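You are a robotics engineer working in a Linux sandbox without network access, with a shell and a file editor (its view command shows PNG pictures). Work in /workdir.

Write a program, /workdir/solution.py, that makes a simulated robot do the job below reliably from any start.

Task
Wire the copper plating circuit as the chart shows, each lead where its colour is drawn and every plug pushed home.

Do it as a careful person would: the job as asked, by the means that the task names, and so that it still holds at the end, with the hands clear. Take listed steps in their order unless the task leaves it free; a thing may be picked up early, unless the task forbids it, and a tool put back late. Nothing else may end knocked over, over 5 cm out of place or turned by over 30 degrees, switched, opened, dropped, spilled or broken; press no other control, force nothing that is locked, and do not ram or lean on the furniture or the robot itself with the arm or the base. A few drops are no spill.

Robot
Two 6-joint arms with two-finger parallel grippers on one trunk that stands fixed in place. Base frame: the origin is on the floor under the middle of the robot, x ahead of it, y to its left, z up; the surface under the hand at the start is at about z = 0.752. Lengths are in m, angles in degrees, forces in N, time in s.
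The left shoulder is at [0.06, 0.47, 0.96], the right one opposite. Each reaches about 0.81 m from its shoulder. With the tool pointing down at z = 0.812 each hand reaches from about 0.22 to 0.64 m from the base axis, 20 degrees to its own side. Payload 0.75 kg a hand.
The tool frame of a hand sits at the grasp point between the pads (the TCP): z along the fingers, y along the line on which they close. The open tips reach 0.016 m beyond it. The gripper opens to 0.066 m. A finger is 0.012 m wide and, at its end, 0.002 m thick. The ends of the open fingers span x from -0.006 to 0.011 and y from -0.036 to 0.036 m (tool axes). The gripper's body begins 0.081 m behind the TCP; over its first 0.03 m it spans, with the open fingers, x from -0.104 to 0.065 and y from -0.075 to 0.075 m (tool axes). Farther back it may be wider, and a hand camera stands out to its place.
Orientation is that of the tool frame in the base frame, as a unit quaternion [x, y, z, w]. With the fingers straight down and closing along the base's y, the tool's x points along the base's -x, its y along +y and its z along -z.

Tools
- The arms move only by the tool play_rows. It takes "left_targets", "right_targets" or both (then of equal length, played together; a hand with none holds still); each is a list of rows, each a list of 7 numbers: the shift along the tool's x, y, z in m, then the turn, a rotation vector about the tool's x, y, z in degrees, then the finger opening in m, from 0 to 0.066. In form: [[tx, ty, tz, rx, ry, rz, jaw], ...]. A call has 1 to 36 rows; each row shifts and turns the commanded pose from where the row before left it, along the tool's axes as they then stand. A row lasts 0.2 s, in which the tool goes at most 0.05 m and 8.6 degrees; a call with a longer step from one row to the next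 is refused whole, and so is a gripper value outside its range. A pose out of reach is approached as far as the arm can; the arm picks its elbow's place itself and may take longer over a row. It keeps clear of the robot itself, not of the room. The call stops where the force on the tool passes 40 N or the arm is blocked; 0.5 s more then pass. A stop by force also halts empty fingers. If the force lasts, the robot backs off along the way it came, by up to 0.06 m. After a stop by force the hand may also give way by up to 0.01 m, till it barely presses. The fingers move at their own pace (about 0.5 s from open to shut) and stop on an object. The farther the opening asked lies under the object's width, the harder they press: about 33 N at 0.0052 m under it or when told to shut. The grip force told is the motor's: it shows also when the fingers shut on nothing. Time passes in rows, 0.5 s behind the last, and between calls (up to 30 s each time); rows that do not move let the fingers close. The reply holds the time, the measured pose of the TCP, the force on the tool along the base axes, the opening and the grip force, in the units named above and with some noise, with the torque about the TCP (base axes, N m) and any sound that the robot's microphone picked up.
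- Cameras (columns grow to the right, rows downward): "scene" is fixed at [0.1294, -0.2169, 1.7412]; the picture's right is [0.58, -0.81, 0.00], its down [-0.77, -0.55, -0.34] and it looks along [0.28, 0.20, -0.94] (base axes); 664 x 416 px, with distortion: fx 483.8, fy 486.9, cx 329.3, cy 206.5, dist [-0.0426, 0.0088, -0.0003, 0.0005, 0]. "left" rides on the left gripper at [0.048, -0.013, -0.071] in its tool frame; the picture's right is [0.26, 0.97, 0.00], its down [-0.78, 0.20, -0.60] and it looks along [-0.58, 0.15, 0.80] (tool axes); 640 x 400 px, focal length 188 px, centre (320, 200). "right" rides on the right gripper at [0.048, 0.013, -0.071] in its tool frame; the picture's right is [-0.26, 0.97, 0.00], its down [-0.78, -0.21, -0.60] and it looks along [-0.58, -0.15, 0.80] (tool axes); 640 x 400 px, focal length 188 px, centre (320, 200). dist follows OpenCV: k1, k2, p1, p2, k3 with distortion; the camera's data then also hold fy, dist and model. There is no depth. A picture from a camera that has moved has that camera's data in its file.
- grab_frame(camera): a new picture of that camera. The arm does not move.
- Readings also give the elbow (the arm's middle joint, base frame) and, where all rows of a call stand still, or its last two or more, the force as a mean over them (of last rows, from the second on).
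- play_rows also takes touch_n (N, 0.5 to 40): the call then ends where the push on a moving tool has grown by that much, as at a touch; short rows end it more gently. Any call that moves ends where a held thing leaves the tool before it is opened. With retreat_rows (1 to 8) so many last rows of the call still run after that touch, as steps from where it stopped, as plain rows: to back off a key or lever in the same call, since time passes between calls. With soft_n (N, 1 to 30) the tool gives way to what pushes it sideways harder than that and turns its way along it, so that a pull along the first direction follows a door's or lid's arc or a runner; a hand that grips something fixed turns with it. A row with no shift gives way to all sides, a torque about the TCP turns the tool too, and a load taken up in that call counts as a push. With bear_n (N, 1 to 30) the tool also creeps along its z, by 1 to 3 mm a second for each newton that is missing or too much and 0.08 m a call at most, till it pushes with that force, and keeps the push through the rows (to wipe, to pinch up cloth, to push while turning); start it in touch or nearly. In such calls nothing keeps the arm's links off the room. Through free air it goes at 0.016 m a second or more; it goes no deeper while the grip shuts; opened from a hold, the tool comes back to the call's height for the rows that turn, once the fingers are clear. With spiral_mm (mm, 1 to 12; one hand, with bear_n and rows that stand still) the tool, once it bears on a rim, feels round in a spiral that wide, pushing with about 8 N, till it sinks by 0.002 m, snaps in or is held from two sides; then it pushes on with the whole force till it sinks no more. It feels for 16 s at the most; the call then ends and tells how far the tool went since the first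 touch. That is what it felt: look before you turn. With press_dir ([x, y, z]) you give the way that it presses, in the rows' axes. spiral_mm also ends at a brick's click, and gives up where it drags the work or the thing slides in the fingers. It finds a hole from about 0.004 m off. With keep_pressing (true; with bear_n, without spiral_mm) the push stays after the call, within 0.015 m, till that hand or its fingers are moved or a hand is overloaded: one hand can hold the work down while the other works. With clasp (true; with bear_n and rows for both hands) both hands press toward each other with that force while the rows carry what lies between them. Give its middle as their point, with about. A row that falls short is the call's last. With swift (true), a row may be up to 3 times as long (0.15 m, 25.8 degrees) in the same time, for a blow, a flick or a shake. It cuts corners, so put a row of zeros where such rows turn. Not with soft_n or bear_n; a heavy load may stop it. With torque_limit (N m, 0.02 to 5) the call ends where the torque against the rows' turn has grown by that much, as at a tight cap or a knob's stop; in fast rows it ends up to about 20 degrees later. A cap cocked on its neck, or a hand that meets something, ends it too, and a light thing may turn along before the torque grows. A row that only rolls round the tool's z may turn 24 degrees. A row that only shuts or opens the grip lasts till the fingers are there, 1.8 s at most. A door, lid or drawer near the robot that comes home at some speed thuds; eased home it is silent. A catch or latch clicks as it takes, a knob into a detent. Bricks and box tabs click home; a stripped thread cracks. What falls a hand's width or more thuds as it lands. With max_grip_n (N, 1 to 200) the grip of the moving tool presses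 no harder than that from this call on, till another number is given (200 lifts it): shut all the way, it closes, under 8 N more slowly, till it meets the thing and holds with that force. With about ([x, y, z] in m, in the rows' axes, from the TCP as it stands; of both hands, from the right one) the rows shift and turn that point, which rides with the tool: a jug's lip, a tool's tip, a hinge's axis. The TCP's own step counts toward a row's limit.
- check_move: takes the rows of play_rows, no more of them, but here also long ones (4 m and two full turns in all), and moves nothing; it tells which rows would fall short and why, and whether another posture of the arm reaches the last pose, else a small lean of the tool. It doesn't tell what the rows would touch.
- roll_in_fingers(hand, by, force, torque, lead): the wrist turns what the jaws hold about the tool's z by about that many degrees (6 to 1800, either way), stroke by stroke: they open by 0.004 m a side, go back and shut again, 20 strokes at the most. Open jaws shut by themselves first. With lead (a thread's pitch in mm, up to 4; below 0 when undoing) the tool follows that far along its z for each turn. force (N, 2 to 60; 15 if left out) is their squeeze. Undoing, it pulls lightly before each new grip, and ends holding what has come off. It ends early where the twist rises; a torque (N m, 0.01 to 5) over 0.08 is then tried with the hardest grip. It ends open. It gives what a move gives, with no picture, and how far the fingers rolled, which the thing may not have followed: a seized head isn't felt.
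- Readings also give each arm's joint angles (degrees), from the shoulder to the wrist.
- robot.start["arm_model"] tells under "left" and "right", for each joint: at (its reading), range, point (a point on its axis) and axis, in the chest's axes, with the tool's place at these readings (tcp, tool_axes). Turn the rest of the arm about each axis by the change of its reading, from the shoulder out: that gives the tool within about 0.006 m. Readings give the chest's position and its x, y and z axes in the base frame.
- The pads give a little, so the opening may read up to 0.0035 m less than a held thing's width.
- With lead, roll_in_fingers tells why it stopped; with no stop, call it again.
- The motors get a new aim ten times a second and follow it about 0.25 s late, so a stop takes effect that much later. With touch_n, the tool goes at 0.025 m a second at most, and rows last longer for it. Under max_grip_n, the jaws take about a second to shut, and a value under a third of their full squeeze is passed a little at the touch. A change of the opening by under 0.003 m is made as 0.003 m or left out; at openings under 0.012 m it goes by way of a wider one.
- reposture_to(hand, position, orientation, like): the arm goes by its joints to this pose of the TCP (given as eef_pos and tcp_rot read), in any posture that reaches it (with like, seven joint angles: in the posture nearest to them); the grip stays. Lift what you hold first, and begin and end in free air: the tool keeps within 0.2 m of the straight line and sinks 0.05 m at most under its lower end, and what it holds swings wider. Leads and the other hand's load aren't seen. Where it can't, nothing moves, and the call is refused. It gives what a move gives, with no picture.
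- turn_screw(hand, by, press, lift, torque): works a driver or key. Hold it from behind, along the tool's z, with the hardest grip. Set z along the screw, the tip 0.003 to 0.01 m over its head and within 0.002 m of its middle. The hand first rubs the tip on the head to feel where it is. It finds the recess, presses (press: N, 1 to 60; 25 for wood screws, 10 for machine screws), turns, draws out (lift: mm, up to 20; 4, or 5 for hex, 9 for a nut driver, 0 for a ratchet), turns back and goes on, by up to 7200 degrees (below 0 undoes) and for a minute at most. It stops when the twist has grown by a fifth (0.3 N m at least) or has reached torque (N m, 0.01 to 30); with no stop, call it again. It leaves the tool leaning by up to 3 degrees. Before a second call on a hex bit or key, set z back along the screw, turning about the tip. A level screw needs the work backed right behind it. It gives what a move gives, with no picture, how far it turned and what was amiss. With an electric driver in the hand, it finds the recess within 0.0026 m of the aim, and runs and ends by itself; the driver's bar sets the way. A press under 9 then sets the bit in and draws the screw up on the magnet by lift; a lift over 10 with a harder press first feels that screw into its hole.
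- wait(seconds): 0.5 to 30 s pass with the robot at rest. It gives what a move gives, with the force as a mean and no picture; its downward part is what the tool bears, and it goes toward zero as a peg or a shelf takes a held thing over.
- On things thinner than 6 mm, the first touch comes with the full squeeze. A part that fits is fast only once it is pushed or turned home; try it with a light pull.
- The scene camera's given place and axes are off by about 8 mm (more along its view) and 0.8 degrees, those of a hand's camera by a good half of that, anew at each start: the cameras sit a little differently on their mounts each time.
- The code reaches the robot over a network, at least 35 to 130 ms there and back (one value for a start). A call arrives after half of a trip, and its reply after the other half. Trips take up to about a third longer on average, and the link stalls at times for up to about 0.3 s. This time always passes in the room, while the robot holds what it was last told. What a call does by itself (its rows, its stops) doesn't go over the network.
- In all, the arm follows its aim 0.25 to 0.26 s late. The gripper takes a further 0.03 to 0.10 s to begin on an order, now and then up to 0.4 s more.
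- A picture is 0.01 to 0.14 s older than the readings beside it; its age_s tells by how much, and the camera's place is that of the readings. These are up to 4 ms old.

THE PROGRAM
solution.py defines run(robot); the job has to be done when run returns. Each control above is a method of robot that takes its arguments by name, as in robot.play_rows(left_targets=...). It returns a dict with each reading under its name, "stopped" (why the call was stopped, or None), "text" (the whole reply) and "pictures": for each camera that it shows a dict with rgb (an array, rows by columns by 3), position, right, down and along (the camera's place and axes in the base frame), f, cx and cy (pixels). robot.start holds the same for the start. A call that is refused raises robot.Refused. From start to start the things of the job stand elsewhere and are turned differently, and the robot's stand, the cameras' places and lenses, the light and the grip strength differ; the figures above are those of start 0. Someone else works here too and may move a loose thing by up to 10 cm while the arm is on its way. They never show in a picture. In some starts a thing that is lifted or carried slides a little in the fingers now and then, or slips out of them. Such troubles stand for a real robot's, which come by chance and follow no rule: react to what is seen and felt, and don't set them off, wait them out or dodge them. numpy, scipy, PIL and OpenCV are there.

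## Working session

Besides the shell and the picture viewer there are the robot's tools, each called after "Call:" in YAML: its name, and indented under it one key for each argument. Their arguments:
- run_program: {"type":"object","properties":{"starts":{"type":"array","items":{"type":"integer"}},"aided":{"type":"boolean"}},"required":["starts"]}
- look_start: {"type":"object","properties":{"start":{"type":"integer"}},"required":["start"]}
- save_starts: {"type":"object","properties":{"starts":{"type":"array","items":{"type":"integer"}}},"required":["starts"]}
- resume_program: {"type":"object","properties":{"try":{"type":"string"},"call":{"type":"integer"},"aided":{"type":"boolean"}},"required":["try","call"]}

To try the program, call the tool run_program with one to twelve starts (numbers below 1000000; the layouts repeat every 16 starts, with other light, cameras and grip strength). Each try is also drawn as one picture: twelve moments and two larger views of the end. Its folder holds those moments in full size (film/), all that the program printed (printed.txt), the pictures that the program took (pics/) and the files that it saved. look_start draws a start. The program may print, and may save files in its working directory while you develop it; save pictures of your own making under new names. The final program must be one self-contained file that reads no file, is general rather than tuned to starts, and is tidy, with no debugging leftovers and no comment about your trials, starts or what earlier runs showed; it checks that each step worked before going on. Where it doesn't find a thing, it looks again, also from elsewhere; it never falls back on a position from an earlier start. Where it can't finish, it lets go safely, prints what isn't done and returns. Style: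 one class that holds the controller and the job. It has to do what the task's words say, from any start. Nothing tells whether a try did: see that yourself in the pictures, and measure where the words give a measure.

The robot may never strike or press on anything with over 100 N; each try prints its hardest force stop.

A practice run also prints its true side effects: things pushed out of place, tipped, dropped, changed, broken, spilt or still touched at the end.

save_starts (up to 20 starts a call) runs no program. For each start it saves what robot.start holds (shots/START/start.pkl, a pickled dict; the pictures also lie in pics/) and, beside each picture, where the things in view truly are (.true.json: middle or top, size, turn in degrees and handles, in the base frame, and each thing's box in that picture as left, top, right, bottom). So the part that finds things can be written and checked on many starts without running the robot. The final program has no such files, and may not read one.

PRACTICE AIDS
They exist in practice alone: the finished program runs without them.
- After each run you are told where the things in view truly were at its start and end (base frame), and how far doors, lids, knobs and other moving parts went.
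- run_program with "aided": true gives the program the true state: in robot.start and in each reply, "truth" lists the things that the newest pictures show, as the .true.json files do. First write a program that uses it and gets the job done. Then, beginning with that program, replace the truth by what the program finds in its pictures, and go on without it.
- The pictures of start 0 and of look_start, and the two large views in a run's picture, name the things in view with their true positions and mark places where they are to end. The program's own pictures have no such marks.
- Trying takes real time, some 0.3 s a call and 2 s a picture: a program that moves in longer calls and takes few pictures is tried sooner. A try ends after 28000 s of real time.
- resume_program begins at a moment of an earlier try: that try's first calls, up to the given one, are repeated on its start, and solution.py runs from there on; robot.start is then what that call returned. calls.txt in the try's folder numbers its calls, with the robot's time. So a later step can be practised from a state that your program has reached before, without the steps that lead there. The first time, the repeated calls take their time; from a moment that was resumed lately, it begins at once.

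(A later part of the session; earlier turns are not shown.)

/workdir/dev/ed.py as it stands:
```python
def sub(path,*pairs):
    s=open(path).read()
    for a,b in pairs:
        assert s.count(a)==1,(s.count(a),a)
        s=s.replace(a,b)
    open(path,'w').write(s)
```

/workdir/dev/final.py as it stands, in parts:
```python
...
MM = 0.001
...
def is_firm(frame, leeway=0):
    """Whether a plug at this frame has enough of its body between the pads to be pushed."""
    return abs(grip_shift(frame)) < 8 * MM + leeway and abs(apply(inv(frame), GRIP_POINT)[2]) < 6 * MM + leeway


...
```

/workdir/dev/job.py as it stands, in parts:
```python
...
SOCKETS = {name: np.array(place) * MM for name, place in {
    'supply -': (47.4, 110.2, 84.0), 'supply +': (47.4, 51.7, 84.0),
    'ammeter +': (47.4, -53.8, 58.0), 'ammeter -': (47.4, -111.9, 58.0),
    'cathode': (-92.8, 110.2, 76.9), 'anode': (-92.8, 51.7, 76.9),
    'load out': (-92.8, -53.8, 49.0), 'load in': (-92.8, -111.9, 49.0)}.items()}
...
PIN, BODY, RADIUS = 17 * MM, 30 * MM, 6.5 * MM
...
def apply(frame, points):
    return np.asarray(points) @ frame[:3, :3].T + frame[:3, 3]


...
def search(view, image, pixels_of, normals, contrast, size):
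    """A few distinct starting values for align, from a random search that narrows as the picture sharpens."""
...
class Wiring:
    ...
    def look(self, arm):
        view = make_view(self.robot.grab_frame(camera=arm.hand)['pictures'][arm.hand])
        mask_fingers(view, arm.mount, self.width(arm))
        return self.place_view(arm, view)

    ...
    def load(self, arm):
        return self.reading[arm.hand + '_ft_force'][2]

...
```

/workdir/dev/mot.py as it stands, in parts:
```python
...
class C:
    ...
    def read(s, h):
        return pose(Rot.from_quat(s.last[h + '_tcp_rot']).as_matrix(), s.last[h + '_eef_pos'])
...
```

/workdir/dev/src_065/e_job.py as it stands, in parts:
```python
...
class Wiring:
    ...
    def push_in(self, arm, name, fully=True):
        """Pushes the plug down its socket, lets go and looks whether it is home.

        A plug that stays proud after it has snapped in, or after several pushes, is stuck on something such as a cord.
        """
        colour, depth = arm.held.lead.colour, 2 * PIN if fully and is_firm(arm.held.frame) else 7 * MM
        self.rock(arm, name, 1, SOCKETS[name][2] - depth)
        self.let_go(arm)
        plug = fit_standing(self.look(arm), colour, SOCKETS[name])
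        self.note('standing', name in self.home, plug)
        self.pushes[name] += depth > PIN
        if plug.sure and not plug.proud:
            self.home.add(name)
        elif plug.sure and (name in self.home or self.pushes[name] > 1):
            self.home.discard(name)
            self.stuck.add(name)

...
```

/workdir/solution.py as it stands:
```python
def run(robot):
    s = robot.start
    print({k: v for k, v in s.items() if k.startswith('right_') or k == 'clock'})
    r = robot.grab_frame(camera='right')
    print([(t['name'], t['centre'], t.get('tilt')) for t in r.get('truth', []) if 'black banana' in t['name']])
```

Call:
resume_program:
  try: "065_start226"
  call: 315
  aided: true

```text
start 226: the program ran to its end; ended at 409 s after 1 calls; force stops 0; side effects: none; picture: runs/070_start226/film.png
truly, at the start (base frame, m): red test lead middle [0.591, 0.305, 0.743]; red banana plug middle [0.452, 0.263, 0.747], turned -64.0 degrees; red banana plug middle [0.471, 0.223, 0.747], turned -65.0 degrees; yellow test lead middle [0.613, -0.201, 0.742]; yellow banana plug middle [0.466, -0.211, 0.747], turned -68.0 degrees; yellow banana plug middle [0.482, -0.252, 0.747], turned -68.0 degrees; blue test lead middle [0.495, 0.3, 0.743]; blue banana plug middle [0.365, 0.33, 0.747], turned -115.0 degrees; blue banana plug middle [0.346, 0.29, 0.747], turned -115.0 degrees; black test lead middle [0.541, -0.289, 0.743]; black banana plug middle [0.397, -0.274, 0.747], turned -87.0 degrees; black banana plug middle [0.399, -0.318, 0.747], turned -87.0 degrees; centrifuge rotor middle [0.385, -0.475, 0.761], turned -90.0 degrees
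truly, at the end (base frame, m): red test lead middle [0.593, 0.005, 0.814]; red banana plug middle [0.515, 0.052, 0.836], turned -154.0 degrees; red banana plug middle [0.515, -0.052, 0.81], turned -114.0 degrees; yellow test lead middle [0.487, -0.162, 0.798]; yellow banana plug middle [0.515, -0.11, 0.81], turned -89.0 degrees; yellow banana plug middle [0.376, -0.11, 0.8], turned -43.0 degrees; blue test lead middle [0.493, 0.258, 0.743]; blue banana plug middle [0.375, 0.319, 0.747], turned -130.0 degrees; blue banana plug middle [0.347, 0.292, 0.747], turned -122.0 degrees; black test lead middle [0.448, -0.014, 0.782]; black banana plug middle [0.385, -0.219, 0.747], turned 101.0 degrees; black banana plug middle [0.435, 0.156, 0.77], turned -96.0 degrees; red bottle cap middle [0.565, 0.588, 0.76], turned -90.0 degrees; wiring chart middle [0.784, 0.054, 0.873], turned -101.0 degrees
{'clock': 409.1, 'right_eef_pos': [0.387, 0.0948, 0.8564], 'right_tcp_rot': [-0.237, 0.844, 0.13, 0.462], 'right_ft_force': [-1.5, -2.6, 0.1], 'right_mean force': [-0.91, -2.64, 0.04], 'right_wrist_torque': [0.01, 0.01, 0.0], 'right_gripper_width': 0.0281, 'right_finger_force': 0.0, 'right_joint angles': [69.0, 46.2, 0.0, 76.2, -79.1, 31.5, 99.7], 'right_elbow': [0.1531, -0.229, 1.1249]}
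[('black banana plug', [0.385, -0.219, 0.747], 90), ('black banana plug', [0.436, 0.156, 0.77], 54)]
```

```bash
cd /workdir; cp dev/final_065.py solution.py; cat > /tmp/depth.py <<'E'
import sys,pickle,glob,re
sys.path.insert(0,'/workdir/dev')
from job import *
for d in sorted(glob.glob('/workdir/runs/064_start*')):
    V=pickle.load(open(d+'/views.pkl','rb'));H=pickle.load(open(d+'/hist.pkl','rb'))
    L=open(d+'/log.txt').read()
    # pushes: from last held look to the next look without held
    for a,b in zip(V,V[1:]):
        if a['held'] and not b['held'] and a['hand']==b['hand']:
            hs=[h for h in H if a['call']<h['n']<b['call']]
            fr=a['held']['frame']
            tips=[apply(h['tool']@fr,[PIN,0,0]) for h in hs]
            if len(tips)<6: continue
            name=min(SOCKETS,key=lambda n:norm(SOCKETS[n]-tips[-3]))
            if norm(SOCKETS[name]-tips[-3])>0.025: continue
            out=[];snap=False
            for h,t in list(zip(hs,tips))[:-3]:
                z=(SOCKETS[name][2]-t[2])*1e3
                s='snap' in h['r']['text'];snap|=s
                if z>3: out.append('%.1f/%.0f%s'%(z,h['r'][h['hand']+'_ft_force'][2],'S'*s))
            m=re.search(r'#%d look.*\n(?:.*truth.*\n)?.*gap ([\d.-]+)'%b['call'],L)
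            print(d[-3:],a['hand'][0],a['held']['colour'][:3],name.ljust(9),'SNAP' if snap else '----','gap',m and m[1],' '.join(out)[:150])
E
python3 /tmp/depth.py
```

```text
212 l red ammeter + SNAP gap 0.6 3.0/4 3.3/5 4.2/5 5.0/8 9.4/8 11.2/11 12.0/15 16.1/17S
212 l red supply +  SNAP gap 0.8 3.2/5 5.8/9 9.8/9 10.6/13 11.1/15 11.3/17 11.3/20 11.3/20 11.7/17 12.1/18 12.2/21 17.3/18S
212 r yel ammeter - SNAP gap 1.0 3.1/6 4.4/8 8.3/5 9.8/8 10.7/12 12.3/16 12.5/18 12.5/16 16.8/13S
212 r yel load in   SNAP gap 1.4 4.6/5 9.5/6 11.0/13 12.6/20 12.6/16 12.7/18 16.9/17S
212 r bla supply -  SNAP gap 0.8 4.0/6 4.9/6 9.3/6 10.5/10 11.1/12 15.8/13S
212 r bla cathode   SNAP gap -1.1 4.1/5 4.9/9 9.6/7 11.5/10 12.4/14 16.7/15S
212 l blu load out  SNAP gap 1.2 3.1/4 4.3/6 5.2/7 9.3/6 11.5/12 16.0/15S
212 l blu anode     SNAP gap 0.6 3.2/5 3.4/7 5.3/9 10.1/7 12.0/14 12.9/14 17.1/15S
213 l red ammeter + SNAP gap 1.3 3.6/5 4.1/7 4.6/7 8.9/7 11.2/12 11.4/15 13.8/10 15.7/18S
213 l red supply +  SNAP gap 0.8 3.4/5 7.1/4 10.1/10 10.7/14 11.0/14 15.4/10S
213 r yel ammeter - SNAP gap 0.3 3.1/6 3.2/8 5.3/7 7.0/4 10.3/13 10.7/17 11.2/18 11.1/17 11.6/17 14.2/14 17.7/23S
213 r yel load in   SNAP gap 0.2 4.0/4 5.6/6 10.4/5 12.4/12 17.5/16S
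213 r bla supply -  SNAP gap 0.9 3.3/5 3.8/7 7.8/4 9.0/9 9.5/10 9.8/12 10.6/13 15.6/14S
213 r bla cathode   SNAP gap 1.3 3.9/8 9.0/4 9.3/9 9.4/11 9.8/12 14.1/9 16.7/17S
213 l blu load out  SNAP gap 1.4 3.0/6 4.1/7 9.0/4 10.0/9 11.5/10 12.5/15 12.7/15 16.8/14S
213 l blu anode     SNAP gap 0.3 4.6/5 5.9/6 10.9/7 13.3/14 17.0/10S
214 l red supply +  ---- gap 8.1 3.1/3 4.0/4 4.7/5 5.3/7 10.1/7
214 r red ammeter + SNAP gap 0.6 3.8/7 9.1/5 9.4/7 10.8/11 11.8/14 16.4/12S
214 l red supply +  SNAP gap 0.9 3.6/3 4.8/5 5.4/8 5.8/8 11.3/8 12.6/13 17.2/14S
214 r yel ammeter - SNAP gap 0.9 4.0/7 4.8/6 5.4/7 9.6/7 12.5/14 16.6/16S
214 r yel load in   SNAP gap 0.3 4.0/6 6.6/6 10.7/4 13.4/13 17.7/15S
214 r bla supply -  SNAP gap 0.7 4.1/6 4.4/7 5.2/7 9.3/6 10.7/11 12.4/14 16.5/14S
214 r bla cathode   SNAP gap 0.0 3.5/6 4.8/8 9.7/8 11.3/12 15.7/11 17.4/16S
214 l blu load out  SNAP gap 1.5 4.6/9 4.6/8 9.1/7 9.1/8 9.9/10 10.2/11 11.9/14 16.4/15S
214 l blu anode     SNAP gap 1.8 3.2/6 7.9/5 9.3/8 9.4/14 9.5/14 10.0/16 10.1/22 12.0/17 12.6/17 12.7/16 12.7/21 13.4/24 17.8/28S
215 l red supply +  ---- gap 8.0 3.7/4 4.2/5 4.7/5 5.6/8 9.9/10
215 r red ammeter + SNAP gap 0.7 3.9/5 4.1/6 4.9/9 9.8/6 12.3/15 16.8/17S
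215 l red supply +  SNAP gap 0.7 3.8/4 5.2/9 9.9/6 10.3/11 10.9/15 11.1/17 11.3/20 11.4/17 13.0/16 17.1/15S
215 r yel ammeter - SNAP gap 0.8 3.9/4 4.7/6 5.8/9 10.2/6 12.9/15 17.3/16S
215 r yel load in   SNAP gap 0.9 5.0/5 8.7/4 12.0/11 16.9/16S
215 r bla supply -  SNAP gap 0.9 4.4/4 4.8/6 9.2/4 10.6/9 12.3/13 16.7/12S
215 r bla cathode   SNAP gap -1.4 4.1/5 5.2/6 9.7/7 11.3/11 16.2/12S
215 l blu anode     ---- gap 7.2 4.4/6 4.7/6 10.2/6
215 r blu load out  SNAP gap 1.6 3.7/3 4.2/6 4.8/9 9.5/6 12.6/15 16.6/18S
215 l blu anode     SNAP gap 1.1 3.5/6 4.6/8 10.1/8 11.8/12 12.7/15 17.0/14S
216 l red ammeter + SNAP gap 0.7 3.5/5 4.7/6 5.5/7 9.5/8 10.0/10 11.0/13 11.7/15 12.6/15 16.6/14S
216 l red supply +  SNAP gap 0.6 4.3/4 5.0/5 9.6/4 10.8/10 11.2/14 11.9/14 16.7/12S
216 r yel ammeter - SNAP gap -0.1 4.7/5 5.6/6 10.5/7 11.8/12 16.9/13S
216 r yel load in   SNAP gap 1.9 3.0/5 5.1/5 9.1/4 11.8/12 16.6/10S
216 r bla cathode   ---- gap 8.3 3.0/5 4.3/5 4.8/6 5.7/9 9.3/9
216 l bla supply -  SNAP gap 0.4 4.8/6 5.3/6 9.3/8 10.9/15 11.2/14 11.9/17 12.8/18 17.9/14S
216 r bla cathode   SNAP gap -0.4 4.3/6 4.9/7 9.8/6 11.7/10 12.3/13 16.8/10S
216 l blu load out  SNAP gap 1.5 3.2/4 3.4/5 3.5/7 5.4/6 5.9/8 9.5/8 9.9/15 9.8/16 10.1/17 10.6/19 12.7/16 16.7/13S
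216 l blu anode     SNAP gap 0.5 3.8/4 5.6/7 6.1/7 9.2/7 9.7/14 10.7/17 10.9/16 11.0/17 13.5/16 17.6/14S
217 l red ammeter + SNAP gap 0.9 4.5/8 8.9/6 10.8/11 15.9/14S
217 l red supply +  SNAP gap 1.1 4.7/5 5.7/7 10.1/9 10.8/13 11.3/16 11.4/19 11.8/19 12.2/21 12.2/19 12.3/17 12.6/22 17.5/19S
217 r yel load in   SNAP gap 0.3 3.2/4 4.7/4 5.6/9 10.5/8 12.1/14 16.1/9S
217 r bla cathode   ---- gap 6.9 3.9/3 4.6/5 6.0/6 10.7/6
217 l bla supply -  SNAP gap 0.9 3.4/3 3.4/5 4.7/6 6.1/8 10.9/9 11.9/15 12.7/15 17.4/16S
217 r bla cathode   SNAP gap 0.2 3.3/5 4.1/7 5.4/8 5.9/9 10.2/13 10.9/14 12.2/16 12.9/16 17.1/15S
217 l blu load out  SNAP gap 1.1 3.1/5 5.0/7 8.7/6 10.5/13 12.4/13 17.0/16S
217 l blu anode     SNAP gap 0.6 4.2/5 6.1/6 10.6/5 12.6/12 13.7/15 17.7/16S
218 l red supply +  ---- gap 8.3 4.0/6 8.4/6
218 r red ammeter + SNAP gap 0.4 4.3/5 7.6/4 10.5/9 11.8/14 16.1/13S
218 l red supply +  ---- gap 6.8 3.5/3 4.6/6 4.9/5 6.5/6 10.9/7
218 r yel ammeter - SNAP gap 0.9 5.0/6 5.4/6 10.3/7 12.6/14 16.3/13S
218 r yel load in   SNAP gap 2.7 4.3/7 7.4/5 9.4/9 11.9/13 16.4/21S
218 r bla supply -  SNAP gap 0.3 3.8/5 4.8/7 9.5/7 10.9/11 15.5/11S
218 r bla cathode   SNAP gap -0.3 3.8/6 4.6/8 9.7/7 11.6/11 16.2/13S
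218 l blu load out  SNAP gap 1.1 3.4/6 5.2/8 5.7/10 5.7/11 5.8/11 11.3/13 12.3/21 13.3/21 13.8/23 14.2/22 14.7/17 14.7/17 14.7/18 15.7/23 15.8/22 20.7/16S
218 l blu anode     SNAP gap 2.2 3.3/4 5.1/5 9.4/4 9.7/12 10.8/16 11.4/16 12.7/18 16.8/16S
219 l red ammeter + SNAP gap 0.9 4.0/5 5.1/8 9.3/10 10.3/11 10.3/13 10.3/16 10.2/16 16.3/15S
219 l red supply +  ---- gap 7.3 3.5/4 5.6/5 6.5/7 10.6/6
219 r yel ammeter - SNAP gap 1.0 3.1/3 4.4/4 4.7/6 8.2/5 10.1/8 12.2/13 15.0/11 17.1/18S
219 r yel load in   SNAP gap 0.8 4.6/8 10.0/6 12.3/14 17.7/15S
219 r bla supply -  SNAP gap -0.5 3.1/5 3.1/7 5.5/6 8.3/5 10.2/11 10.3/13 11.7/14 12.3/17 12.3/15 12.3/16 12.7/20 16.7/17S
219 r bla cathode   SNAP gap -1.1 3.3/6 5.6/7 6.9/10 9.8/8 10.5/14 10.9/18 11.0/18 11.0/16 11.0/15 11.6/18 11.6/25 14.0/12 17.6/17S
219 l blu anode     ---- gap 7.3 3.1/3 4.4/4 5.5/7 9.8/6
219 r blu load out  SNAP gap 1.6 3.1/4 3.6/5 4.9/8 10.0/5 12.3/16 13.0/16 17.8/13S
219 l blu anode     SNAP gap 1.0 3.2/0 3.2/1 3.2/-1 3.1/2 3.1/3 3.2/7 3.8/7 4.0/8 4.7/9 5.7/11 11.0/12 13.3/16 17.0/16S
220 l red supply +  ---- gap 7.1 3.6/6 4.2/4 4.9/6 7.7/4
220 r red ammeter + SNAP gap 0.8 3.1/6 3.6/7 7.7/5 9.9/10 10.1/15 11.1/17 11.3/18 11.4/15 12.1/17 16.9/17S
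220 l red supply +  SNAP gap 0.4 3.7/4 3.8/5 4.4/5 4.6/6 5.5/7 9.7/8 12.1/14 12.6/17 14.1/16 15.1/19 15.2/19 15.1/16 19.6/15S
220 r yel ammeter - SNAP gap 0.7 4.1/4 6.8/4 9.8/7 10.2/14 12.4/15 12.7/16 12.9/17 15.0/15 17.3/21S
220 r yel load in   SNAP gap 0.9 4.7/4 8.7/3 12.8/14 17.7/8S
220 r bla supply -  SNAP gap -0.2 4.4/9 5.5/9 5.8/12 8.6/14 9.0/17 9.0/16 9.0/19 10.8/20 11.3/24 18.0/16S
220 r bla cathode   SNAP gap -1.7 5.2/6 7.1/8 11.2/9 11.8/15 12.1/21 12.1/15 12.2/17 12.3/20 13.0/19 13.3/24 19.3/19S
220 l blu anode     ---- gap 8.1 4.9/5 6.0/6 9.9/8
220 r blu load out  SNAP gap 1.6 4.9/4 6.3/8 9.9/9 11.1/18 11.5/21 11.5/16 11.5/16 12.1/24 12.4/20 12.6/25 18.1/13S
220 l blu anode     SNAP gap 0.8 3.0/3 4.2/4 5.1/6 9.8/6 10.6/12 10.5/16 10.7/14 11.9/16 12.7/19 12.6/17 17.0/18S
221 l red supply +  ---- gap 8.5 4.6/5 5.0/6 7.4/7
221 r red ammeter + SNAP gap 0.7 4.0/5 4.9/7 8.9/5 9.6/13 12.3/15 16.3/14S
221 l red supply +  SNAP gap 0.8 5.7/3 9.4/5 10.0/10 10.7/13 10.8/14 11.3/16 11.6/21 11.6/20 12.0/20 11.8/16 12.2/17 17.9/20S
221 r yel ammeter - SNAP gap 1.1 3.2/5 5.3/7 8.2/6 10.7/11 16.1/13S
221 r yel load in   SNAP gap 1.6 3.6/6 6.1/7 10.9/8 17.0/14S
221 r bla supply -  SNAP gap 0.8 3.4/4 3.8/6 4.3/7 5.1/7 7.8/10 8.2/14 9.1/19 9.3/17 9.2/16 9.9/15 10.8/18 11.1/24 16.2/16S
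221 r bla cathode   SNAP gap 0.1 4.2/7 5.7/9 8.5/9 9.3/14 10.8/18 11.2/15 11.6/16 11.9/19 13.1/21 17.2/18S
221 l blu anode     ---- gap 7.8 3.1/5 4.4/5 9.2/7
221 r blu load out  SNAP gap 2.2 4.5/6 6.6/9 9.5/16 11.7/16 17.8/12S
221 l blu anode     SNAP gap 1.4 3.5/4 4.7/5 5.6/7 9.6/7 9.8/13 10.3/14 11.9/15 16.7/16S
222 l red supply +  ---- gap 10.3 3.2/2 4.1/4 4.6/5 7.1/5
222 r red ammeter + SNAP gap 1.1 3.7/4 5.2/6 5.4/10 7.3/10 8.9/14 9.8/23 9.9/17 9.8/15 9.9/20 10.0/22 11.5/22 13.6/14 14.5/18 14.5/19 16.9/30S
222 l red supply +  SNAP gap 0.9 3.1/4 3.7/4 3.7/2 3.6/3 4.1/6 4.2/7 5.7/8 9.6/8 9.8/16 9.8/13 9.9/16 9.9/18 11.7/14 12.3/18 12.2/15 12.2/19 12.7/26 16.8/16S
222 r yel ammeter - SNAP gap 0.5 3.0/3 4.6/8 5.4/9 9.2/9 10.0/19 11.2/17 11.4/18 11.4/18 12.2/20 17.1/15S
222 r yel load in   SNAP gap 1.5 4.1/6 5.5/9 9.8/11 10.2/23 10.5/21 10.5/16 10.6/19 10.8/23 10.8/16 10.9/26 12.3/22 14.5/19 16.7/26S
222 r bla supply -  ---- gap 6.6 3.2/8 3.5/9 5.5/11 5.7/12 8.2/15 8.4/16 8.3/17 8.3/18 8.6/20 8.7/24 10.1/22 10.1/18 9.6/20 10.3/26 10.6/25 10.7/28 10.9/25 11.0/20 11.1/24 11.5/30 12.
222 r bla cathode   ---- gap 5.5 3.5/5 5.0/9 5.5/12 8.3/13 8.5/21 8.7/18 8.8/18 8.8/20 9.0/24 10.7/19 10.7/20 10.8/24 11.1/30 11.2/25 11.2/26 12.1/23 12.9/20 12.8/25 13.2/32 13.4/27
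222 l blu anode     ---- gap 6.7 3.1/6 3.7/8 6.2/6 10.3/8
222 r blu load out  SNAP gap 1.6 5.0/7 9.1/8 10.3/21 10.4/20 10.6/14 10.5/17 11.0/23 11.1/19 11.4/23 17.3/12S
222 l blu anode     SNAP gap 1.8 3.9/4 5.1/5 9.1/5 10.9/9 11.9/13 15.5/9S
223 l red ammeter + SNAP gap 1.2 3.4/4 3.8/6 6.3/4 9.1/7 10.4/10 10.9/12 11.3/15 12.2/16 15.9/17S
223 l red supply +  SNAP gap 1.1 3.4/4 4.6/6 8.9/4 10.8/10 12.0/15 12.2/14 16.5/14S
223 r yel ammeter - SNAP gap 0.6 4.4/4 5.6/8 9.6/7 12.4/13 16.5/11S
223 r yel load in   SNAP gap 1.0 5.1/4 9.3/5 12.2/11 17.7/10S
223 r bla cathode   SNAP gap -0.6 3.1/6 5.2/4 6.0/7 9.0/5 10.9/13 11.1/16 11.4/15 11.5/16 12.0/17 12.4/20 13.2/23 17.9/19S
223 l blu load out  SNAP gap 0.3 3.5/6 10.1/6 10.6/8 11.1/9 12.2/13 12.5/15 16.4/12S
223 l blu anode     SNAP gap 1.1 4.5/6 8.9/6 10.4/8 10.5/14 11.4/15 11.5/16 11.7/18 17.2/16S
```

```bash
cd /workdir; python3 - <<'E'
import sys; sys.path.insert(0,'dev')
from ed import sub
sub('/workdir/dev/src/e_job.py',("is_firm(arm.held.frame) else 7 * MM","is_firm(arm.held.frame) else 9 * MM"),
("""        A plug that stays proud after it has snapped in, or after several pushes, is stuck on something such as a cord.
""","""        If it is to stop over, or the grip is poor, it goes only as far as the socket's spring, where it stands unaided.
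        A plug that stays proud after it has snapped in, or after several pushes, is stuck on something such as a cord.
"""))
E
sh dev/build.sh; sh dev/final.sh; diff dev/final.py dev/final_065.py; cp dev/final.py solution.py; cp dev/final.py dev/final_071.py; awk 'length>120' solution.py | wc -l; python3 /tmp/chk.py 2>&1 | tail -3
```

```text
0
1344d1343
<         If it is to stop over, or the grip is poor, it goes only as far as the socket's spring, where it stands unaided.
1347c1346
<         colour, depth = arm.held.lead.colour, 2 * PIN if fully and is_firm(arm.held.frame) else 9 * MM
---
>         colour, depth = arm.held.lead.colour, 2 * PIN if fully and is_firm(arm.held.frame) else 7 * MM
0
unused fn run
unread attrs []
undefined []
```

Call:
run_program:
  starts: [236,237,238,239,240,241,242,243,244,245,246,247]
  aided: false

```text
start 236: the program ran to its end; ended at 626 s after 468 calls; force stops 0; side effects: none; picture: runs/071_start236/film.png
truly, at the start (base frame, m): red test lead middle [0.522, 0.131, 0.743]; red banana plug middle [0.38, 0.102, 0.747], turned -69.0 degrees; red banana plug middle [0.394, 0.06, 0.747], turned -68.0 degrees; yellow test lead middle [0.484, -0.357, 0.743]; yellow banana plug middle [0.339, -0.362, 0.747], turned -79.0 degrees; yellow banana plug middle [0.347, -0.405, 0.747], turned -79.0 degrees; blue test lead middle [0.422, 0.162, 0.743]; blue banana plug middle [0.275, 0.17, 0.747], turned -85.0 degrees; blue banana plug middle [0.282, 0.126, 0.747], turned -84.0 degrees; black test lead middle [0.509, -0.515, 0.742]; black banana plug middle [0.381, -0.475, 0.747], turned -118.0 degrees; black banana plug middle [0.361, -0.514, 0.747], turned -118.0 degrees; centrifuge rotor middle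 [0.335, -0.625, 0.761], turned -90.0 degrees; centrifuge lid middle [0.555, -0.625, 0.777], turned -90.0 degrees
truly, at the end (base frame, m): red test lead middle [0.544, -0.15, 0.82]; red banana plug middle [0.465, -0.202, 0.809], turned -132.0 degrees; red banana plug middle [0.465, -0.098, 0.836], turned 56.0 degrees; yellow test lead middle [0.446, -0.317, 0.801]; yellow banana plug middle [0.465, -0.26, 0.81], turned -89.0 degrees; yellow banana plug middle [0.326, -0.26, 0.8], turned -103.0 degrees; blue test lead middle [0.387, -0.112, 0.852]; blue banana plug middle [0.326, -0.098, 0.828], turned -162.0 degrees; blue banana plug middle [0.326, -0.202, 0.8], turned -87.0 degrees; black test lead middle [0.458, -0.092, 0.848]; black banana plug middle [0.465, -0.04, 0.836], turned -89.0 degrees; black banana plug middle [0.326, -0.04, 0.827], turned -19.0 degrees; centrifuge rotor middle [0.335, -0.625, 0.761], turned -90.0 degrees; centrifuge lid middle [0.555, -0.625, 0.777], turned -90.0 degrees; red bottle cap middle [0.515, 0.438, 0.76], turned -90.0 degrees; bench centrifuge middle [0.445, -0.825, 0.796], turned -90.0 degrees
red lead: the right arm was stopped: it met something
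All eight plugs are home.

start 237: the program ran to its end; ended at 838 s after 670 calls; force stops 0; side effects: none; picture: runs/071_start237/film.png
truly, at the start (base frame, m): red test lead middle [0.519, 0.06, 0.742]; red banana plug middle [0.387, 0.11, 0.747], turned -111.0 degrees; red banana plug middle [0.371, 0.069, 0.747], turned -111.0 degrees; yellow test lead middle [0.525, -0.386, 0.743]; yellow banana plug middle [0.42, -0.37, 0.747], turned -102.0 degrees; yellow banana plug middle [0.411, -0.413, 0.747], turned -102.0 degrees; blue test lead middle [0.443, 0.18, 0.743]; blue banana plug middle [0.299, 0.199, 0.747], turned -89.0 degrees; blue banana plug middle [0.3, 0.155, 0.747], turned -89.0 degrees; black test lead middle [0.452, -0.41, 0.743]; black banana plug middle [0.311, -0.375, 0.747], turned -95.0 degrees; black banana plug middle [0.307, -0.418, 0.747], turned -95.0 degrees
truly, at the end (base frame, m): red test lead middle [0.544, -0.153, 0.819]; red banana plug middle [0.465, -0.202, 0.81], turned -130.0 degrees; red banana plug middle [0.465, -0.098, 0.836], turned 60.0 degrees; yellow test lead middle [0.402, -0.315, 0.793]; yellow banana plug middle [0.465, -0.26, 0.81], turned -99.0 degrees; yellow banana plug middle [0.326, -0.26, 0.8], turned -89.0 degrees; blue test lead middle [0.387, -0.113, 0.855]; blue banana plug middle [0.326, -0.098, 0.828], turned -166.0 degrees; blue banana plug middle [0.326, -0.202, 0.8], turned -96.0 degrees; black test lead middle [0.462, -0.088, 0.847]; black banana plug middle [0.465, -0.04, 0.836], turned -89.0 degrees; black banana plug middle [0.326, -0.04, 0.828], turned -15.0 degrees; centrifuge rotor middle [0.335, -0.625, 0.761], turned -90.0 degrees; centrifuge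 lid middle [0.555, -0.625, 0.777], turned -90.0 degrees; red bottle cap middle [0.515, 0.438, 0.76], turned -90.0 degrees; bench centrifuge middle [0.445, -0.825, 0.796], turned -90.0 degrees
black lead: the pin did not find the hole of cathode
All eight plugs are home.

start 238: the program ran to its end; ended at 644 s after 477 calls; force stops 0; side effects: none; picture: runs/071_start238/film.png
truly, at the start (base frame, m): red test lead middle [0.428, 0.114, 0.743]; red banana plug middle [0.284, 0.089, 0.747], turned -72.0 degrees; red banana plug middle [0.298, 0.047, 0.747], turned -72.0 degrees; yellow test lead middle [0.526, -0.362, 0.743]; yellow banana plug middle [0.381, -0.347, 0.747], turned -85.0 degrees; yellow banana plug middle [0.384, -0.392, 0.747], turned -82.0 degrees; blue test lead middle [0.515, 0.153, 0.743]; blue banana plug middle [0.371, 0.173, 0.747], turned -89.0 degrees; blue banana plug middle [0.371, 0.135, 0.747], turned -88.0 degrees; black test lead middle [0.448, -0.376, 0.743]; black banana plug middle [0.301, -0.368, 0.747], turned -86.0 degrees; black banana plug middle [0.31, -0.412, 0.747], turned -87.0 degrees
truly, at the end (base frame, m): red test lead middle [0.546, -0.145, 0.82]; red banana plug middle [0.465, -0.202, 0.81], turned -131.0 degrees; red banana plug middle [0.465, -0.098, 0.836], turned 59.0 degrees; yellow test lead middle [0.425, -0.316, 0.799]; yellow banana plug middle [0.326, -0.26, 0.8], turned 42.0 degrees; yellow banana plug middle [0.465, -0.26, 0.81], turned -94.0 degrees; blue test lead middle [0.386, -0.17, 0.837]; blue banana plug middle [0.326, -0.202, 0.8], turned 51.0 degrees; blue banana plug middle [0.326, -0.098, 0.828], turned 65.0 degrees; black test lead middle [0.447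, -0.102, 0.841]; black banana plug middle [0.465, -0.04, 0.836], turned -90.0 degrees; black banana plug middle [0.326, -0.04, 0.828], turned -97.0 degrees; centrifuge rotor middle [0.335, -0.625, 0.761], turned -90.0 degrees; centrifuge lid middle [0.555, -0.625, 0.777], turned -90.0 degrees; red bottle cap middle [0.515, 0.438, 0.76], turned -90.0 degrees; bench centrifuge middle [0.445, -0.825, 0.796], turned -90.0 degrees
All eight plugs are home.

start 239: the program ran to its end; ended at 469 s after 354 calls; force stops 0; side effects: none; picture: runs/071_start239/film.png
truly, at the start (base frame, m): red test lead middle [0.497, 0.18, 0.742]; red banana plug middle [0.357, 0.203, 0.747], turned -87.0 degrees; red banana plug middle [0.359, 0.159, 0.747], turned -87.0 degrees; yellow test lead middle [0.526, -0.365, 0.743]; yellow banana plug middle [0.413, -0.273, 0.747], turned -121.0 degrees; yellow banana plug middle [0.391, -0.313, 0.747], turned -122.0 degrees; blue test lead middle [0.389, 0.238, 0.742]; blue banana plug middle [0.272, 0.196, 0.747], turned -89.0 degrees; blue banana plug middle [0.273, 0.152, 0.747], turned -89.0 degrees; black test lead middle [0.415, -0.361, 0.743]; black banana plug middle [0.297, -0.279, 0.747], turned -116.0 degrees; black banana plug middle [0.275, -0.317, 0.747], turned -115.0 degrees; centrifuge rotor middle [0.335, -0.525, 0.761], turned -90.0 degrees; centrifuge lid middle [0.555, -0.525, 0.777], turned -90.0 degrees
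truly, at the end (base frame, m): red test lead middle [0.546, -0.054, 0.818]; red banana plug middle [0.465, 0.002, 0.836], turned -55.0 degrees; red banana plug middle [0.465, -0.102, 0.81], turned -121.0 degrees; yellow test lead middle [0.446, -0.218, 0.803]; yellow banana plug middle [0.465, -0.16, 0.81], turned -90.0 degrees; yellow banana plug middle [0.326, -0.16, 0.8], turned -104.0 degrees; blue test lead middle [0.406, -0.016, 0.847]; blue banana plug middle [0.326, -0.102, 0.8], turned -105.0 degrees; blue banana plug middle [0.326, 0.002, 0.828], turned 118.0 degrees; black test lead middle [0.445, -0.008, 0.848]; black banana plug middle [0.465, 0.06, 0.836], turned -63.0 degrees; black banana plug middle [0.326, 0.06, 0.828], turned -105.0 degrees; centrifuge rotor middle [0.335, -0.525, 0.761], turned -90.0 degrees; centrifuge lid middle [0.555, -0.525, 0.777], turned -90.0 degrees; red bottle cap middle [0.515, 0.538, 0.76], turned -90.0 degrees; bench centrifuge middle [0.445, -0.725, 0.796], turned -90.0 degrees
All eight plugs are home.

start 240: the program ran to its end; ended at 522 s after 398 calls; force stops 0; side effects: none; picture: runs/071_start240/film.png
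truly, at the start (base frame, m): red test lead middle [0.518, 0.172, 0.742]; red banana plug middle [0.385, 0.221, 0.747], turned -108.0 degrees; red banana plug middle [0.371, 0.179, 0.747], turned -108.0 degrees; yellow test lead middle [0.406, -0.293, 0.743]; yellow banana plug middle [0.265, -0.257, 0.747], turned -96.0 degrees; yellow banana plug middle [0.261, -0.3, 0.747], turned -96.0 degrees; blue test lead middle [0.387, 0.249, 0.742]; blue banana plug middle [0.298, 0.222, 0.747], turned -126.0 degrees; blue banana plug middle [0.272, 0.187, 0.747], turned -126.0 degrees; black test lead middle [0.563, -0.408, 0.742]; black banana plug middle [0.427, -0.37, 0.747], turned -106.0 degrees; black banana plug middle [0.415, -0.412, 0.747], turned -106.0 degrees; wiring chart middle [0.696, -0.11, 0.873], turned -90.0 degrees; centrifuge rotor middle [0.335, -0.525, 0.761], turned -90.0 degrees; centrifuge lid middle [0.555, -0.525, 0.777], turned -90.0 degrees
truly, at the end (base frame, m): red test lead middle [0.54, -0.044, 0.817]; red banana plug middle [0.465, 0.002, 0.835], turned -114.0 degrees; red banana plug middle [0.465, -0.102, 0.81], turned -124.0 degrees; yellow test lead middle [0.44, -0.22, 0.802]; yellow banana plug middle [0.465, -0.16, 0.81], turned -88.0 degrees; yellow banana plug middle [0.326, -0.16, 0.8], turned -151.0 degrees; blue test lead middle [0.405, -0.03, 0.845]; blue banana plug middle [0.326, -0.102, 0.8], turned -120.0 degrees; blue banana plug middle [0.326, 0.002, 0.828], turned -44.0 degrees; black test lead middle [0.464, 0.02, 0.85]; black banana plug middle [0.465, 0.06, 0.836], turned -65.0 degrees; black banana plug middle [0.326, 0.06, 0.828], turned -19.0 degrees; centrifuge rotor middle [0.335, -0.525, 0.761],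 turned -90.0 degrees; centrifuge lid middle [0.555, -0.525, 0.777], turned -90.0 degrees; red bottle cap middle [0.515, 0.538, 0.76], turned -90.0 degrees; bench centrifuge middle [0.445, -0.725, 0.796], turned -90.0 degrees
All eight plugs are home.

start 241: the program ran to its end; ended at 597 s after 474 calls; force stops 0; side effects: none; picture: runs/071_start241/film.png
truly, at the start (base frame, m): red test lead middle [0.535, 0.163, 0.743]; red banana plug middle [0.388, 0.147, 0.747], turned -83.0 degrees; red banana plug middle [0.407, 0.105, 0.747], turned -80.0 degrees; yellow test lead middle [0.487, -0.371, 0.743]; yellow banana plug middle [0.36, -0.3, 0.747], turned -111.0 degrees; yellow banana plug middle [0.345, -0.341, 0.747], turned -111.0 degrees; blue test lead middle [0.531, 0.173, 0.744]; blue banana plug middle [0.415, 0.241, 0.747], turned -102.0 degrees; blue banana plug middle [0.375, 0.193, 0.747], turned -103.0 degrees; black test lead middle [0.454, -0.437, 0.743]; black banana plug middle [0.316, -0.392, 0.747], turned -99.0 degrees; black banana plug middle [0.309, -0.436, 0.747], turned -99.0 degrees
truly, at the end (base frame, m): red test lead middle [0.595, -0.093, 0.82]; red banana plug middle [0.515, -0.152, 0.81], turned -115.0 degrees; red banana plug middle [0.515, -0.048, 0.836], turned 64.0 degrees; yellow test lead middle [0.491, -0.267, 0.801]; yellow banana plug middle [0.515, -0.21, 0.81], turned -89.0 degrees; yellow banana plug middle [0.376, -0.21, 0.8], turned -94.0 degrees; blue test lead middle [0.442, -0.083, 0.828]; blue banana plug middle [0.376, -0.048, 0.828], turned -151.0 degrees; blue banana plug middle [0.376, -0.152, 0.799], turned -130.0 degrees; black test lead middle [0.496, -0.056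, 0.847]; black banana plug middle [0.515, 0.01, 0.836], turned -70.0 degrees; black banana plug middle [0.376, 0.01, 0.828], turned -135.0 degrees; centrifuge rotor middle [0.385, -0.575, 0.761], turned -90.0 degrees; centrifuge lid middle [0.605, -0.575, 0.777], turned -90.0 degrees; red bottle cap middle [0.565, 0.488, 0.76], turned -90.0 degrees; bench centrifuge middle [0.495, -0.775, 0.796], turned -90.0 degrees
red lead: the left arm was stopped: stopped in row 3 (left hand): the held thing left the tool; the commanded pose is now the measured one
All eight plugs are home.

start 242: the program ran to its end; ended at 540 s after 383 calls; force stops 0; side effects: none; picture: runs/071_start242/film.png
truly, at the start (base frame, m): red test lead middle [0.591, 0.305, 0.743]; red banana plug middle [0.452, 0.263, 0.747], turned -64.0 degrees; red banana plug middle [0.471, 0.223, 0.747], turned -65.0 degrees; yellow test lead middle [0.613, -0.201, 0.742]; yellow banana plug middle [0.466, -0.211, 0.747], turned -68.0 degrees; yellow banana plug middle [0.482, -0.252, 0.747], turned -68.0 degrees; blue test lead middle [0.495, 0.3, 0.743]; blue banana plug middle [0.365, 0.33, 0.747], turned -115.0 degrees; blue banana plug middle [0.346, 0.29, 0.747], turned -115.0 degrees; black test lead middle [0.541, -0.289, 0.743]; black banana plug middle [0.397, -0.274, 0.747], turned -87.0 degrees; black banana plug middle [0.399, -0.318, 0.747], turned -87.0 degrees; centrifuge rotor middle [0.385, -0.475, 0.761], turned -90.0 degrees
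truly, at the end (base frame, m): red test lead middle [0.596, 0.004, 0.812]; red banana plug middle [0.515, 0.052, 0.836], turned -87.0 degrees; red banana plug middle [0.515, -0.052, 0.81], turned -115.0 degrees; yellow test lead middle [0.469, -0.039, 0.839]; yellow banana plug middle [0.515, -0.11, 0.81], turned -91.0 degrees; yellow banana plug middle [0.376, -0.11, 0.8], turned 5.0 degrees; blue test lead middle [0.436, 0.05, 0.834]; blue banana plug middle [0.376, 0.052, 0.828], turned -132.0 degrees; blue banana plug middle [0.376, -0.052, 0.8], turned -116.0 degrees; black test lead middle [0.489, 0.072, 0.846]; black banana plug middle [0.515, 0.11, 0.836], turned -45.0 degrees; black banana plug middle [0.376, 0.11, 0.828], turned 79.0 degrees; centrifuge rotor middle [0.385, -0.475, 0.761], turned -90.0 degrees; centrifuge lid middle [0.605, -0.475, 0.777], turned -90.0 degrees; red bottle cap middle [0.565, 0.588, 0.76], turned -90.0 degrees; bench centrifuge middle [0.495, -0.675, 0.796], turned -90.0 degrees
All eight plugs are home.

start 243: the program ran to its end; ended at 427 s after 329 calls; force stops 0; side effects: none; picture: runs/071_start243/film.png
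truly, at the start (base frame, m): red test lead middle [0.481, 0.182, 0.743]; red banana plug middle [0.335, 0.19, 0.747], turned -86.0 degrees; red banana plug middle [0.34, 0.146, 0.747], turned -85.0 degrees; yellow test lead middle [0.42, -0.262, 0.742]; yellow banana plug middle [0.273, -0.245, 0.747], turned -80.0 degrees; yellow banana plug middle [0.281, -0.288, 0.747], turned -80.0 degrees; blue test lead middle [0.476, 0.229, 0.743]; blue banana plug middle [0.336, 0.273, 0.747], turned -101.0 degrees; blue banana plug middle [0.333, 0.228, 0.747], turned -95.0 degrees; black test lead middle [0.578, -0.331, 0.743]; black banana plug middle [0.433, -0.335, 0.747], turned -80.0 degrees; black banana plug middle [0.441, -0.378, 0.747], turned -80.0 degrees
truly, at the end (base frame, m): red test lead middle [0.544, -0.04, 0.813]; red banana plug middle [0.465, 0.002, 0.836], turned -95.0 degrees; red banana plug middle [0.465, -0.102, 0.809], turned -124.0 degrees; yellow test lead middle [0.421, -0.225, 0.799]; yellow banana plug middle [0.465, -0.16, 0.81], turned -90.0 degrees; yellow banana plug middle [0.326, -0.16, 0.8], turned -16.0 degrees; blue test lead middle [0.39, -0.022, 0.824]; blue banana plug middle [0.326, 0.002, 0.828], turned -76.0 degrees; blue banana plug middle [0.326, -0.102, 0.8], turned 59.0 degrees; black test lead middle [0.448, 0.008, 0.838]; black banana plug middle [0.465, 0.06, 0.836], turned -64.0 degrees; black banana plug middle [0.326, 0.06, 0.828], turned -26.0 degrees; centrifuge rotor middle [0.335, -0.525, 0.761], turned -90.0 degrees; centrifuge lid middle [0.555, -0.525, 0.777], turned -90.0 degrees; red bottle cap middle [0.515, 0.538, 0.76], turned -90.0 degrees; bench centrifuge middle [0.445, -0.725, 0.796], turned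 -90.0 degrees
All eight plugs are home.

start 244: the program ran to its end; ended at 552 s after 408 calls; force stops 0; side effects: none; picture: runs/071_start244/film.png
truly, at the start (base frame, m): red test lead middle [0.405, 0.16, 0.743]; red banana plug middle [0.262, 0.186, 0.747], turned -92.0 degrees; red banana plug middle [0.26, 0.143, 0.747], turned -92.0 degrees; yellow test lead middle [0.517, -0.26, 0.743]; yellow banana plug middle [0.372, -0.273, 0.747], turned -76.0 degrees; yellow banana plug middle [0.382, -0.316, 0.747], turned -76.0 degrees; blue test lead middle [0.479, 0.286, 0.743]; blue banana plug middle [0.334, 0.279, 0.747], turned -79.0 degrees; blue banana plug middle [0.342, 0.235, 0.747], turned -79.0 degrees; black test lead middle [0.523, -0.413, 0.742]; black banana plug middle [0.39, -0.375, 0.747], turned -110.0 degrees; black banana plug middle [0.375, -0.417, 0.747], turned -110.0 degrees; centrifuge rotor middle [0.335, -0.525, 0.761], turned -90.0 degrees
truly, at the end (base frame, m): red test lead middle [0.542, -0.052, 0.817]; red banana plug middle [0.465, -0.102, 0.81], turned -121.0 degrees; red banana plug middle [0.465, 0.002, 0.836], turned 84.0 degrees; yellow test lead middle [0.451, -0.205, 0.804]; yellow banana plug middle [0.465, -0.16, 0.81], turned -88.0 degrees; yellow banana plug middle [0.326, -0.16, 0.8], turned -45.0 degrees; blue test lead middle [0.379, -0.01, 0.849]; blue banana plug middle [0.326, -0.102, 0.8], turned 95.0 degrees; blue banana plug middle [0.326, 0.002, 0.828], turned 58.0 degrees; black test lead middle [0.463, 0.012, 0.848]; black banana plug middle [0.465, 0.06, 0.836], turned -64.0 degrees; black banana plug middle [0.326, 0.06, 0.828], turned -35.0 degrees; centrifuge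 rotor middle [0.335, -0.525, 0.761], turned -90.0 degrees; centrifuge lid middle [0.555, -0.525, 0.777], turned -90.0 degrees; red bottle cap middle [0.515, 0.538, 0.76], turned -90.0 degrees; bench centrifuge middle [0.445, -0.725, 0.796], turned -90.0 degrees
blue lead: the grip on the plug does not suit load out
blue lead: the left arm was stopped: out of reach
All eight plugs are home.

start 245: the program ran to its end; ended at 474 s after 357 calls; force stops 0; side effects: none; picture: runs/071_start245/film.png
truly, at the start (base frame, m): red test lead middle [0.48, 0.239, 0.743]; red banana plug middle [0.335, 0.242, 0.747], turned -83.0 degrees; red banana plug middle [0.341, 0.2, 0.747], turned -78.0 degrees; yellow test lead middle [0.427, -0.249, 0.743]; yellow banana plug middle [0.292, -0.195, 0.747], turned -103.0 degrees; yellow banana plug middle [0.282, -0.237, 0.747], turned -103.0 degrees; blue test lead middle [0.46, 0.329, 0.743]; blue banana plug middle [0.31, 0.347, 0.747], turned -97.0 degrees; blue banana plug middle [0.326, 0.3, 0.747], turned -80.0 degrees; black test lead middle [0.485, -0.354, 0.742]; black banana plug middle [0.359, -0.302, 0.747], turned -118.0 degrees; black banana plug middle [0.338, -0.341, 0.747], turned -118.0 degrees
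truly, at the end (base frame, m): red test lead middle [0.546, 0.007, 0.819]; red banana plug middle [0.465, 0.052, 0.836], turned -90.0 degrees; red banana plug middle [0.465, -0.052, 0.81], turned -114.0 degrees; yellow test lead middle [0.442, -0.168, 0.802]; yellow banana plug middle [0.465, -0.11, 0.81], turned -90.0 degrees; yellow banana plug middle [0.326, -0.11, 0.8], turned -114.0 degrees; blue test lead middle [0.389, 0.036, 0.853]; blue banana plug middle [0.326, 0.052, 0.828], turned -135.0 degrees; blue banana plug middle [0.326, -0.052, 0.8], turned -104.0 degrees; black test lead middle [0.456, 0.062, 0.849]; black banana plug middle [0.465, 0.11, 0.835], turned -59.0 degrees; black banana plug middle [0.326, 0.11, 0.828], turned -4.0 degrees; centrifuge rotor middle [0.335, -0.475, 0.761], turned -90.0 degrees; centrifuge lid middle [0.555, -0.475, 0.777], turned -90.0 degrees; red bottle cap middle [0.515, 0.588, 0.76], turned -90.0 degrees; bench centrifuge middle [0.445, -0.675, 0.796], turned -90.0 degrees
All eight plugs are home.

start 246: the program ran to its end; ended at 759 s after 617 calls; force stops 0; side effects: none; picture: runs/071_start246/film.png
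truly, at the start (base frame, m): red test lead middle [0.539, 0.125, 0.742]; red banana plug middle [0.399, 0.151, 0.747], turned -95.0 degrees; red banana plug middle [0.395, 0.107, 0.747], turned -95.0 degrees; yellow test lead middle [0.488, -0.326, 0.743]; yellow banana plug middle [0.344, -0.308, 0.747], turned -88.0 degrees; yellow banana plug middle [0.345, -0.352, 0.747], turned -88.0 degrees; blue test lead middle [0.474, 0.188, 0.742]; blue banana plug middle [0.344, 0.222, 0.747], turned -114.0 degrees; blue banana plug middle [0.327, 0.182, 0.747], turned -114.0 degrees; black test lead middle [0.619, -0.45, 0.743]; black banana plug middle [0.491, -0.379, 0.747], turned -110.0 degrees; black banana plug middle [0.476, -0.421, 0.747], turned -110.0 degrees
truly, at the end (base frame, m): red test lead middle [0.578, -0.058, 0.821]; red banana plug middle [0.515, -0.048, 0.836], turned 132.0 degrees; red banana plug middle [0.515, -0.152, 0.81], turned -157.0 degrees; yellow test lead middle [0.496, -0.262, 0.803]; yellow banana plug middle [0.515, -0.21, 0.81], turned -90.0 degrees; yellow banana plug middle [0.376, -0.21, 0.8], turned -60.0 degrees; blue test lead middle [0.442, -0.081, 0.822]; blue banana plug middle [0.376, -0.048, 0.828], turned -136.0 degrees; blue banana plug middle [0.376, -0.152, 0.8], turned -130.0 degrees; black test lead middle [0.49, -0.048, 0.834]; black banana plug middle [0.515, 0.01, 0.836], turned -76.0 degrees; black banana plug middle [0.376, 0.01, 0.828], turned -40.0 degrees; centrifuge rotor middle [0.385, -0.575, 0.761], turned -90.0 degrees; centrifuge lid middle [0.605, -0.575, 0.777], turned -90.0 degrees; red bottle cap middle [0.565, 0.488, 0.76], turned -90.0 degrees; bench centrifuge middle [0.495, -0.775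, 0.796], turned -90.0 degrees
blue lead: no grip on the plug suits its socket
All eight plugs are home.

start 247: the program ran to its end; ended at 609 s after 423 calls; force stops 0; side effects: none; picture: runs/071_start247/film.png
truly, at the start (base frame, m): red test lead middle [0.526, 0.115, 0.743]; red banana plug middle [0.386, 0.155, 0.747], turned -97.0 degrees; red banana plug middle [0.381, 0.111, 0.747], turned -97.0 degrees; yellow test lead middle [0.465, -0.329, 0.743]; yellow banana plug middle [0.325, -0.309, 0.747], turned -88.0 degrees; yellow banana plug middle [0.317, -0.354, 0.747], turned -86.0 degrees; blue test lead middle [0.381, 0.175, 0.742]; blue banana plug middle [0.288, 0.145, 0.747], turned -120.0 degrees; blue banana plug middle [0.267, 0.107, 0.747], turned -120.0 degrees; black test lead middle [0.494, -0.375, 0.743]; black banana plug middle [0.357, -0.423, 0.747], turned -62.0 degrees; black banana plug middle [0.377, -0.462, 0.747], turned -62.0 degrees; wiring chart middle [0.714, -0.166, 0.873], turned -92.0 degrees; centrifuge rotor middle [0.335, -0.575, 0.761], turned -90.0 degrees
truly, at the end (base frame, m): red test lead middle [0.544, -0.086, 0.813]; red banana plug middle [0.465, -0.048, 0.836], turned -66.0 degrees; red banana plug middle [0.465, -0.152, 0.81], turned -103.0 degrees; yellow test lead middle [0.446, -0.267, 0.803]; yellow banana plug middle [0.465, -0.21, 0.81], turned -89.0 degrees; yellow banana plug middle [0.326, -0.21, 0.8], turned -100.0 degrees; blue test lead middle [0.387, -0.08, 0.839]; blue banana plug middle [0.326, -0.152, 0.8], turned -90.0 degrees; blue banana plug middle [0.326, -0.048, 0.828], turned 5.0 degrees; black test lead middle [0.45, -0.044, 0.836]; black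 banana plug middle [0.465, 0.01, 0.836], turned -75.0 degrees; black banana plug middle [0.326, 0.01, 0.828], turned -46.0 degrees; centrifuge rotor middle [0.335, -0.575, 0.761], turned -90.0 degrees; centrifuge lid middle [0.555, -0.575, 0.777], turned -90.0 degrees; red bottle cap middle [0.515, 0.488, 0.76], turned -90.0 degrees; bench centrifuge middle [0.445, -0.775, 0.796], turned -90.0 degrees
All eight plugs are home.
```

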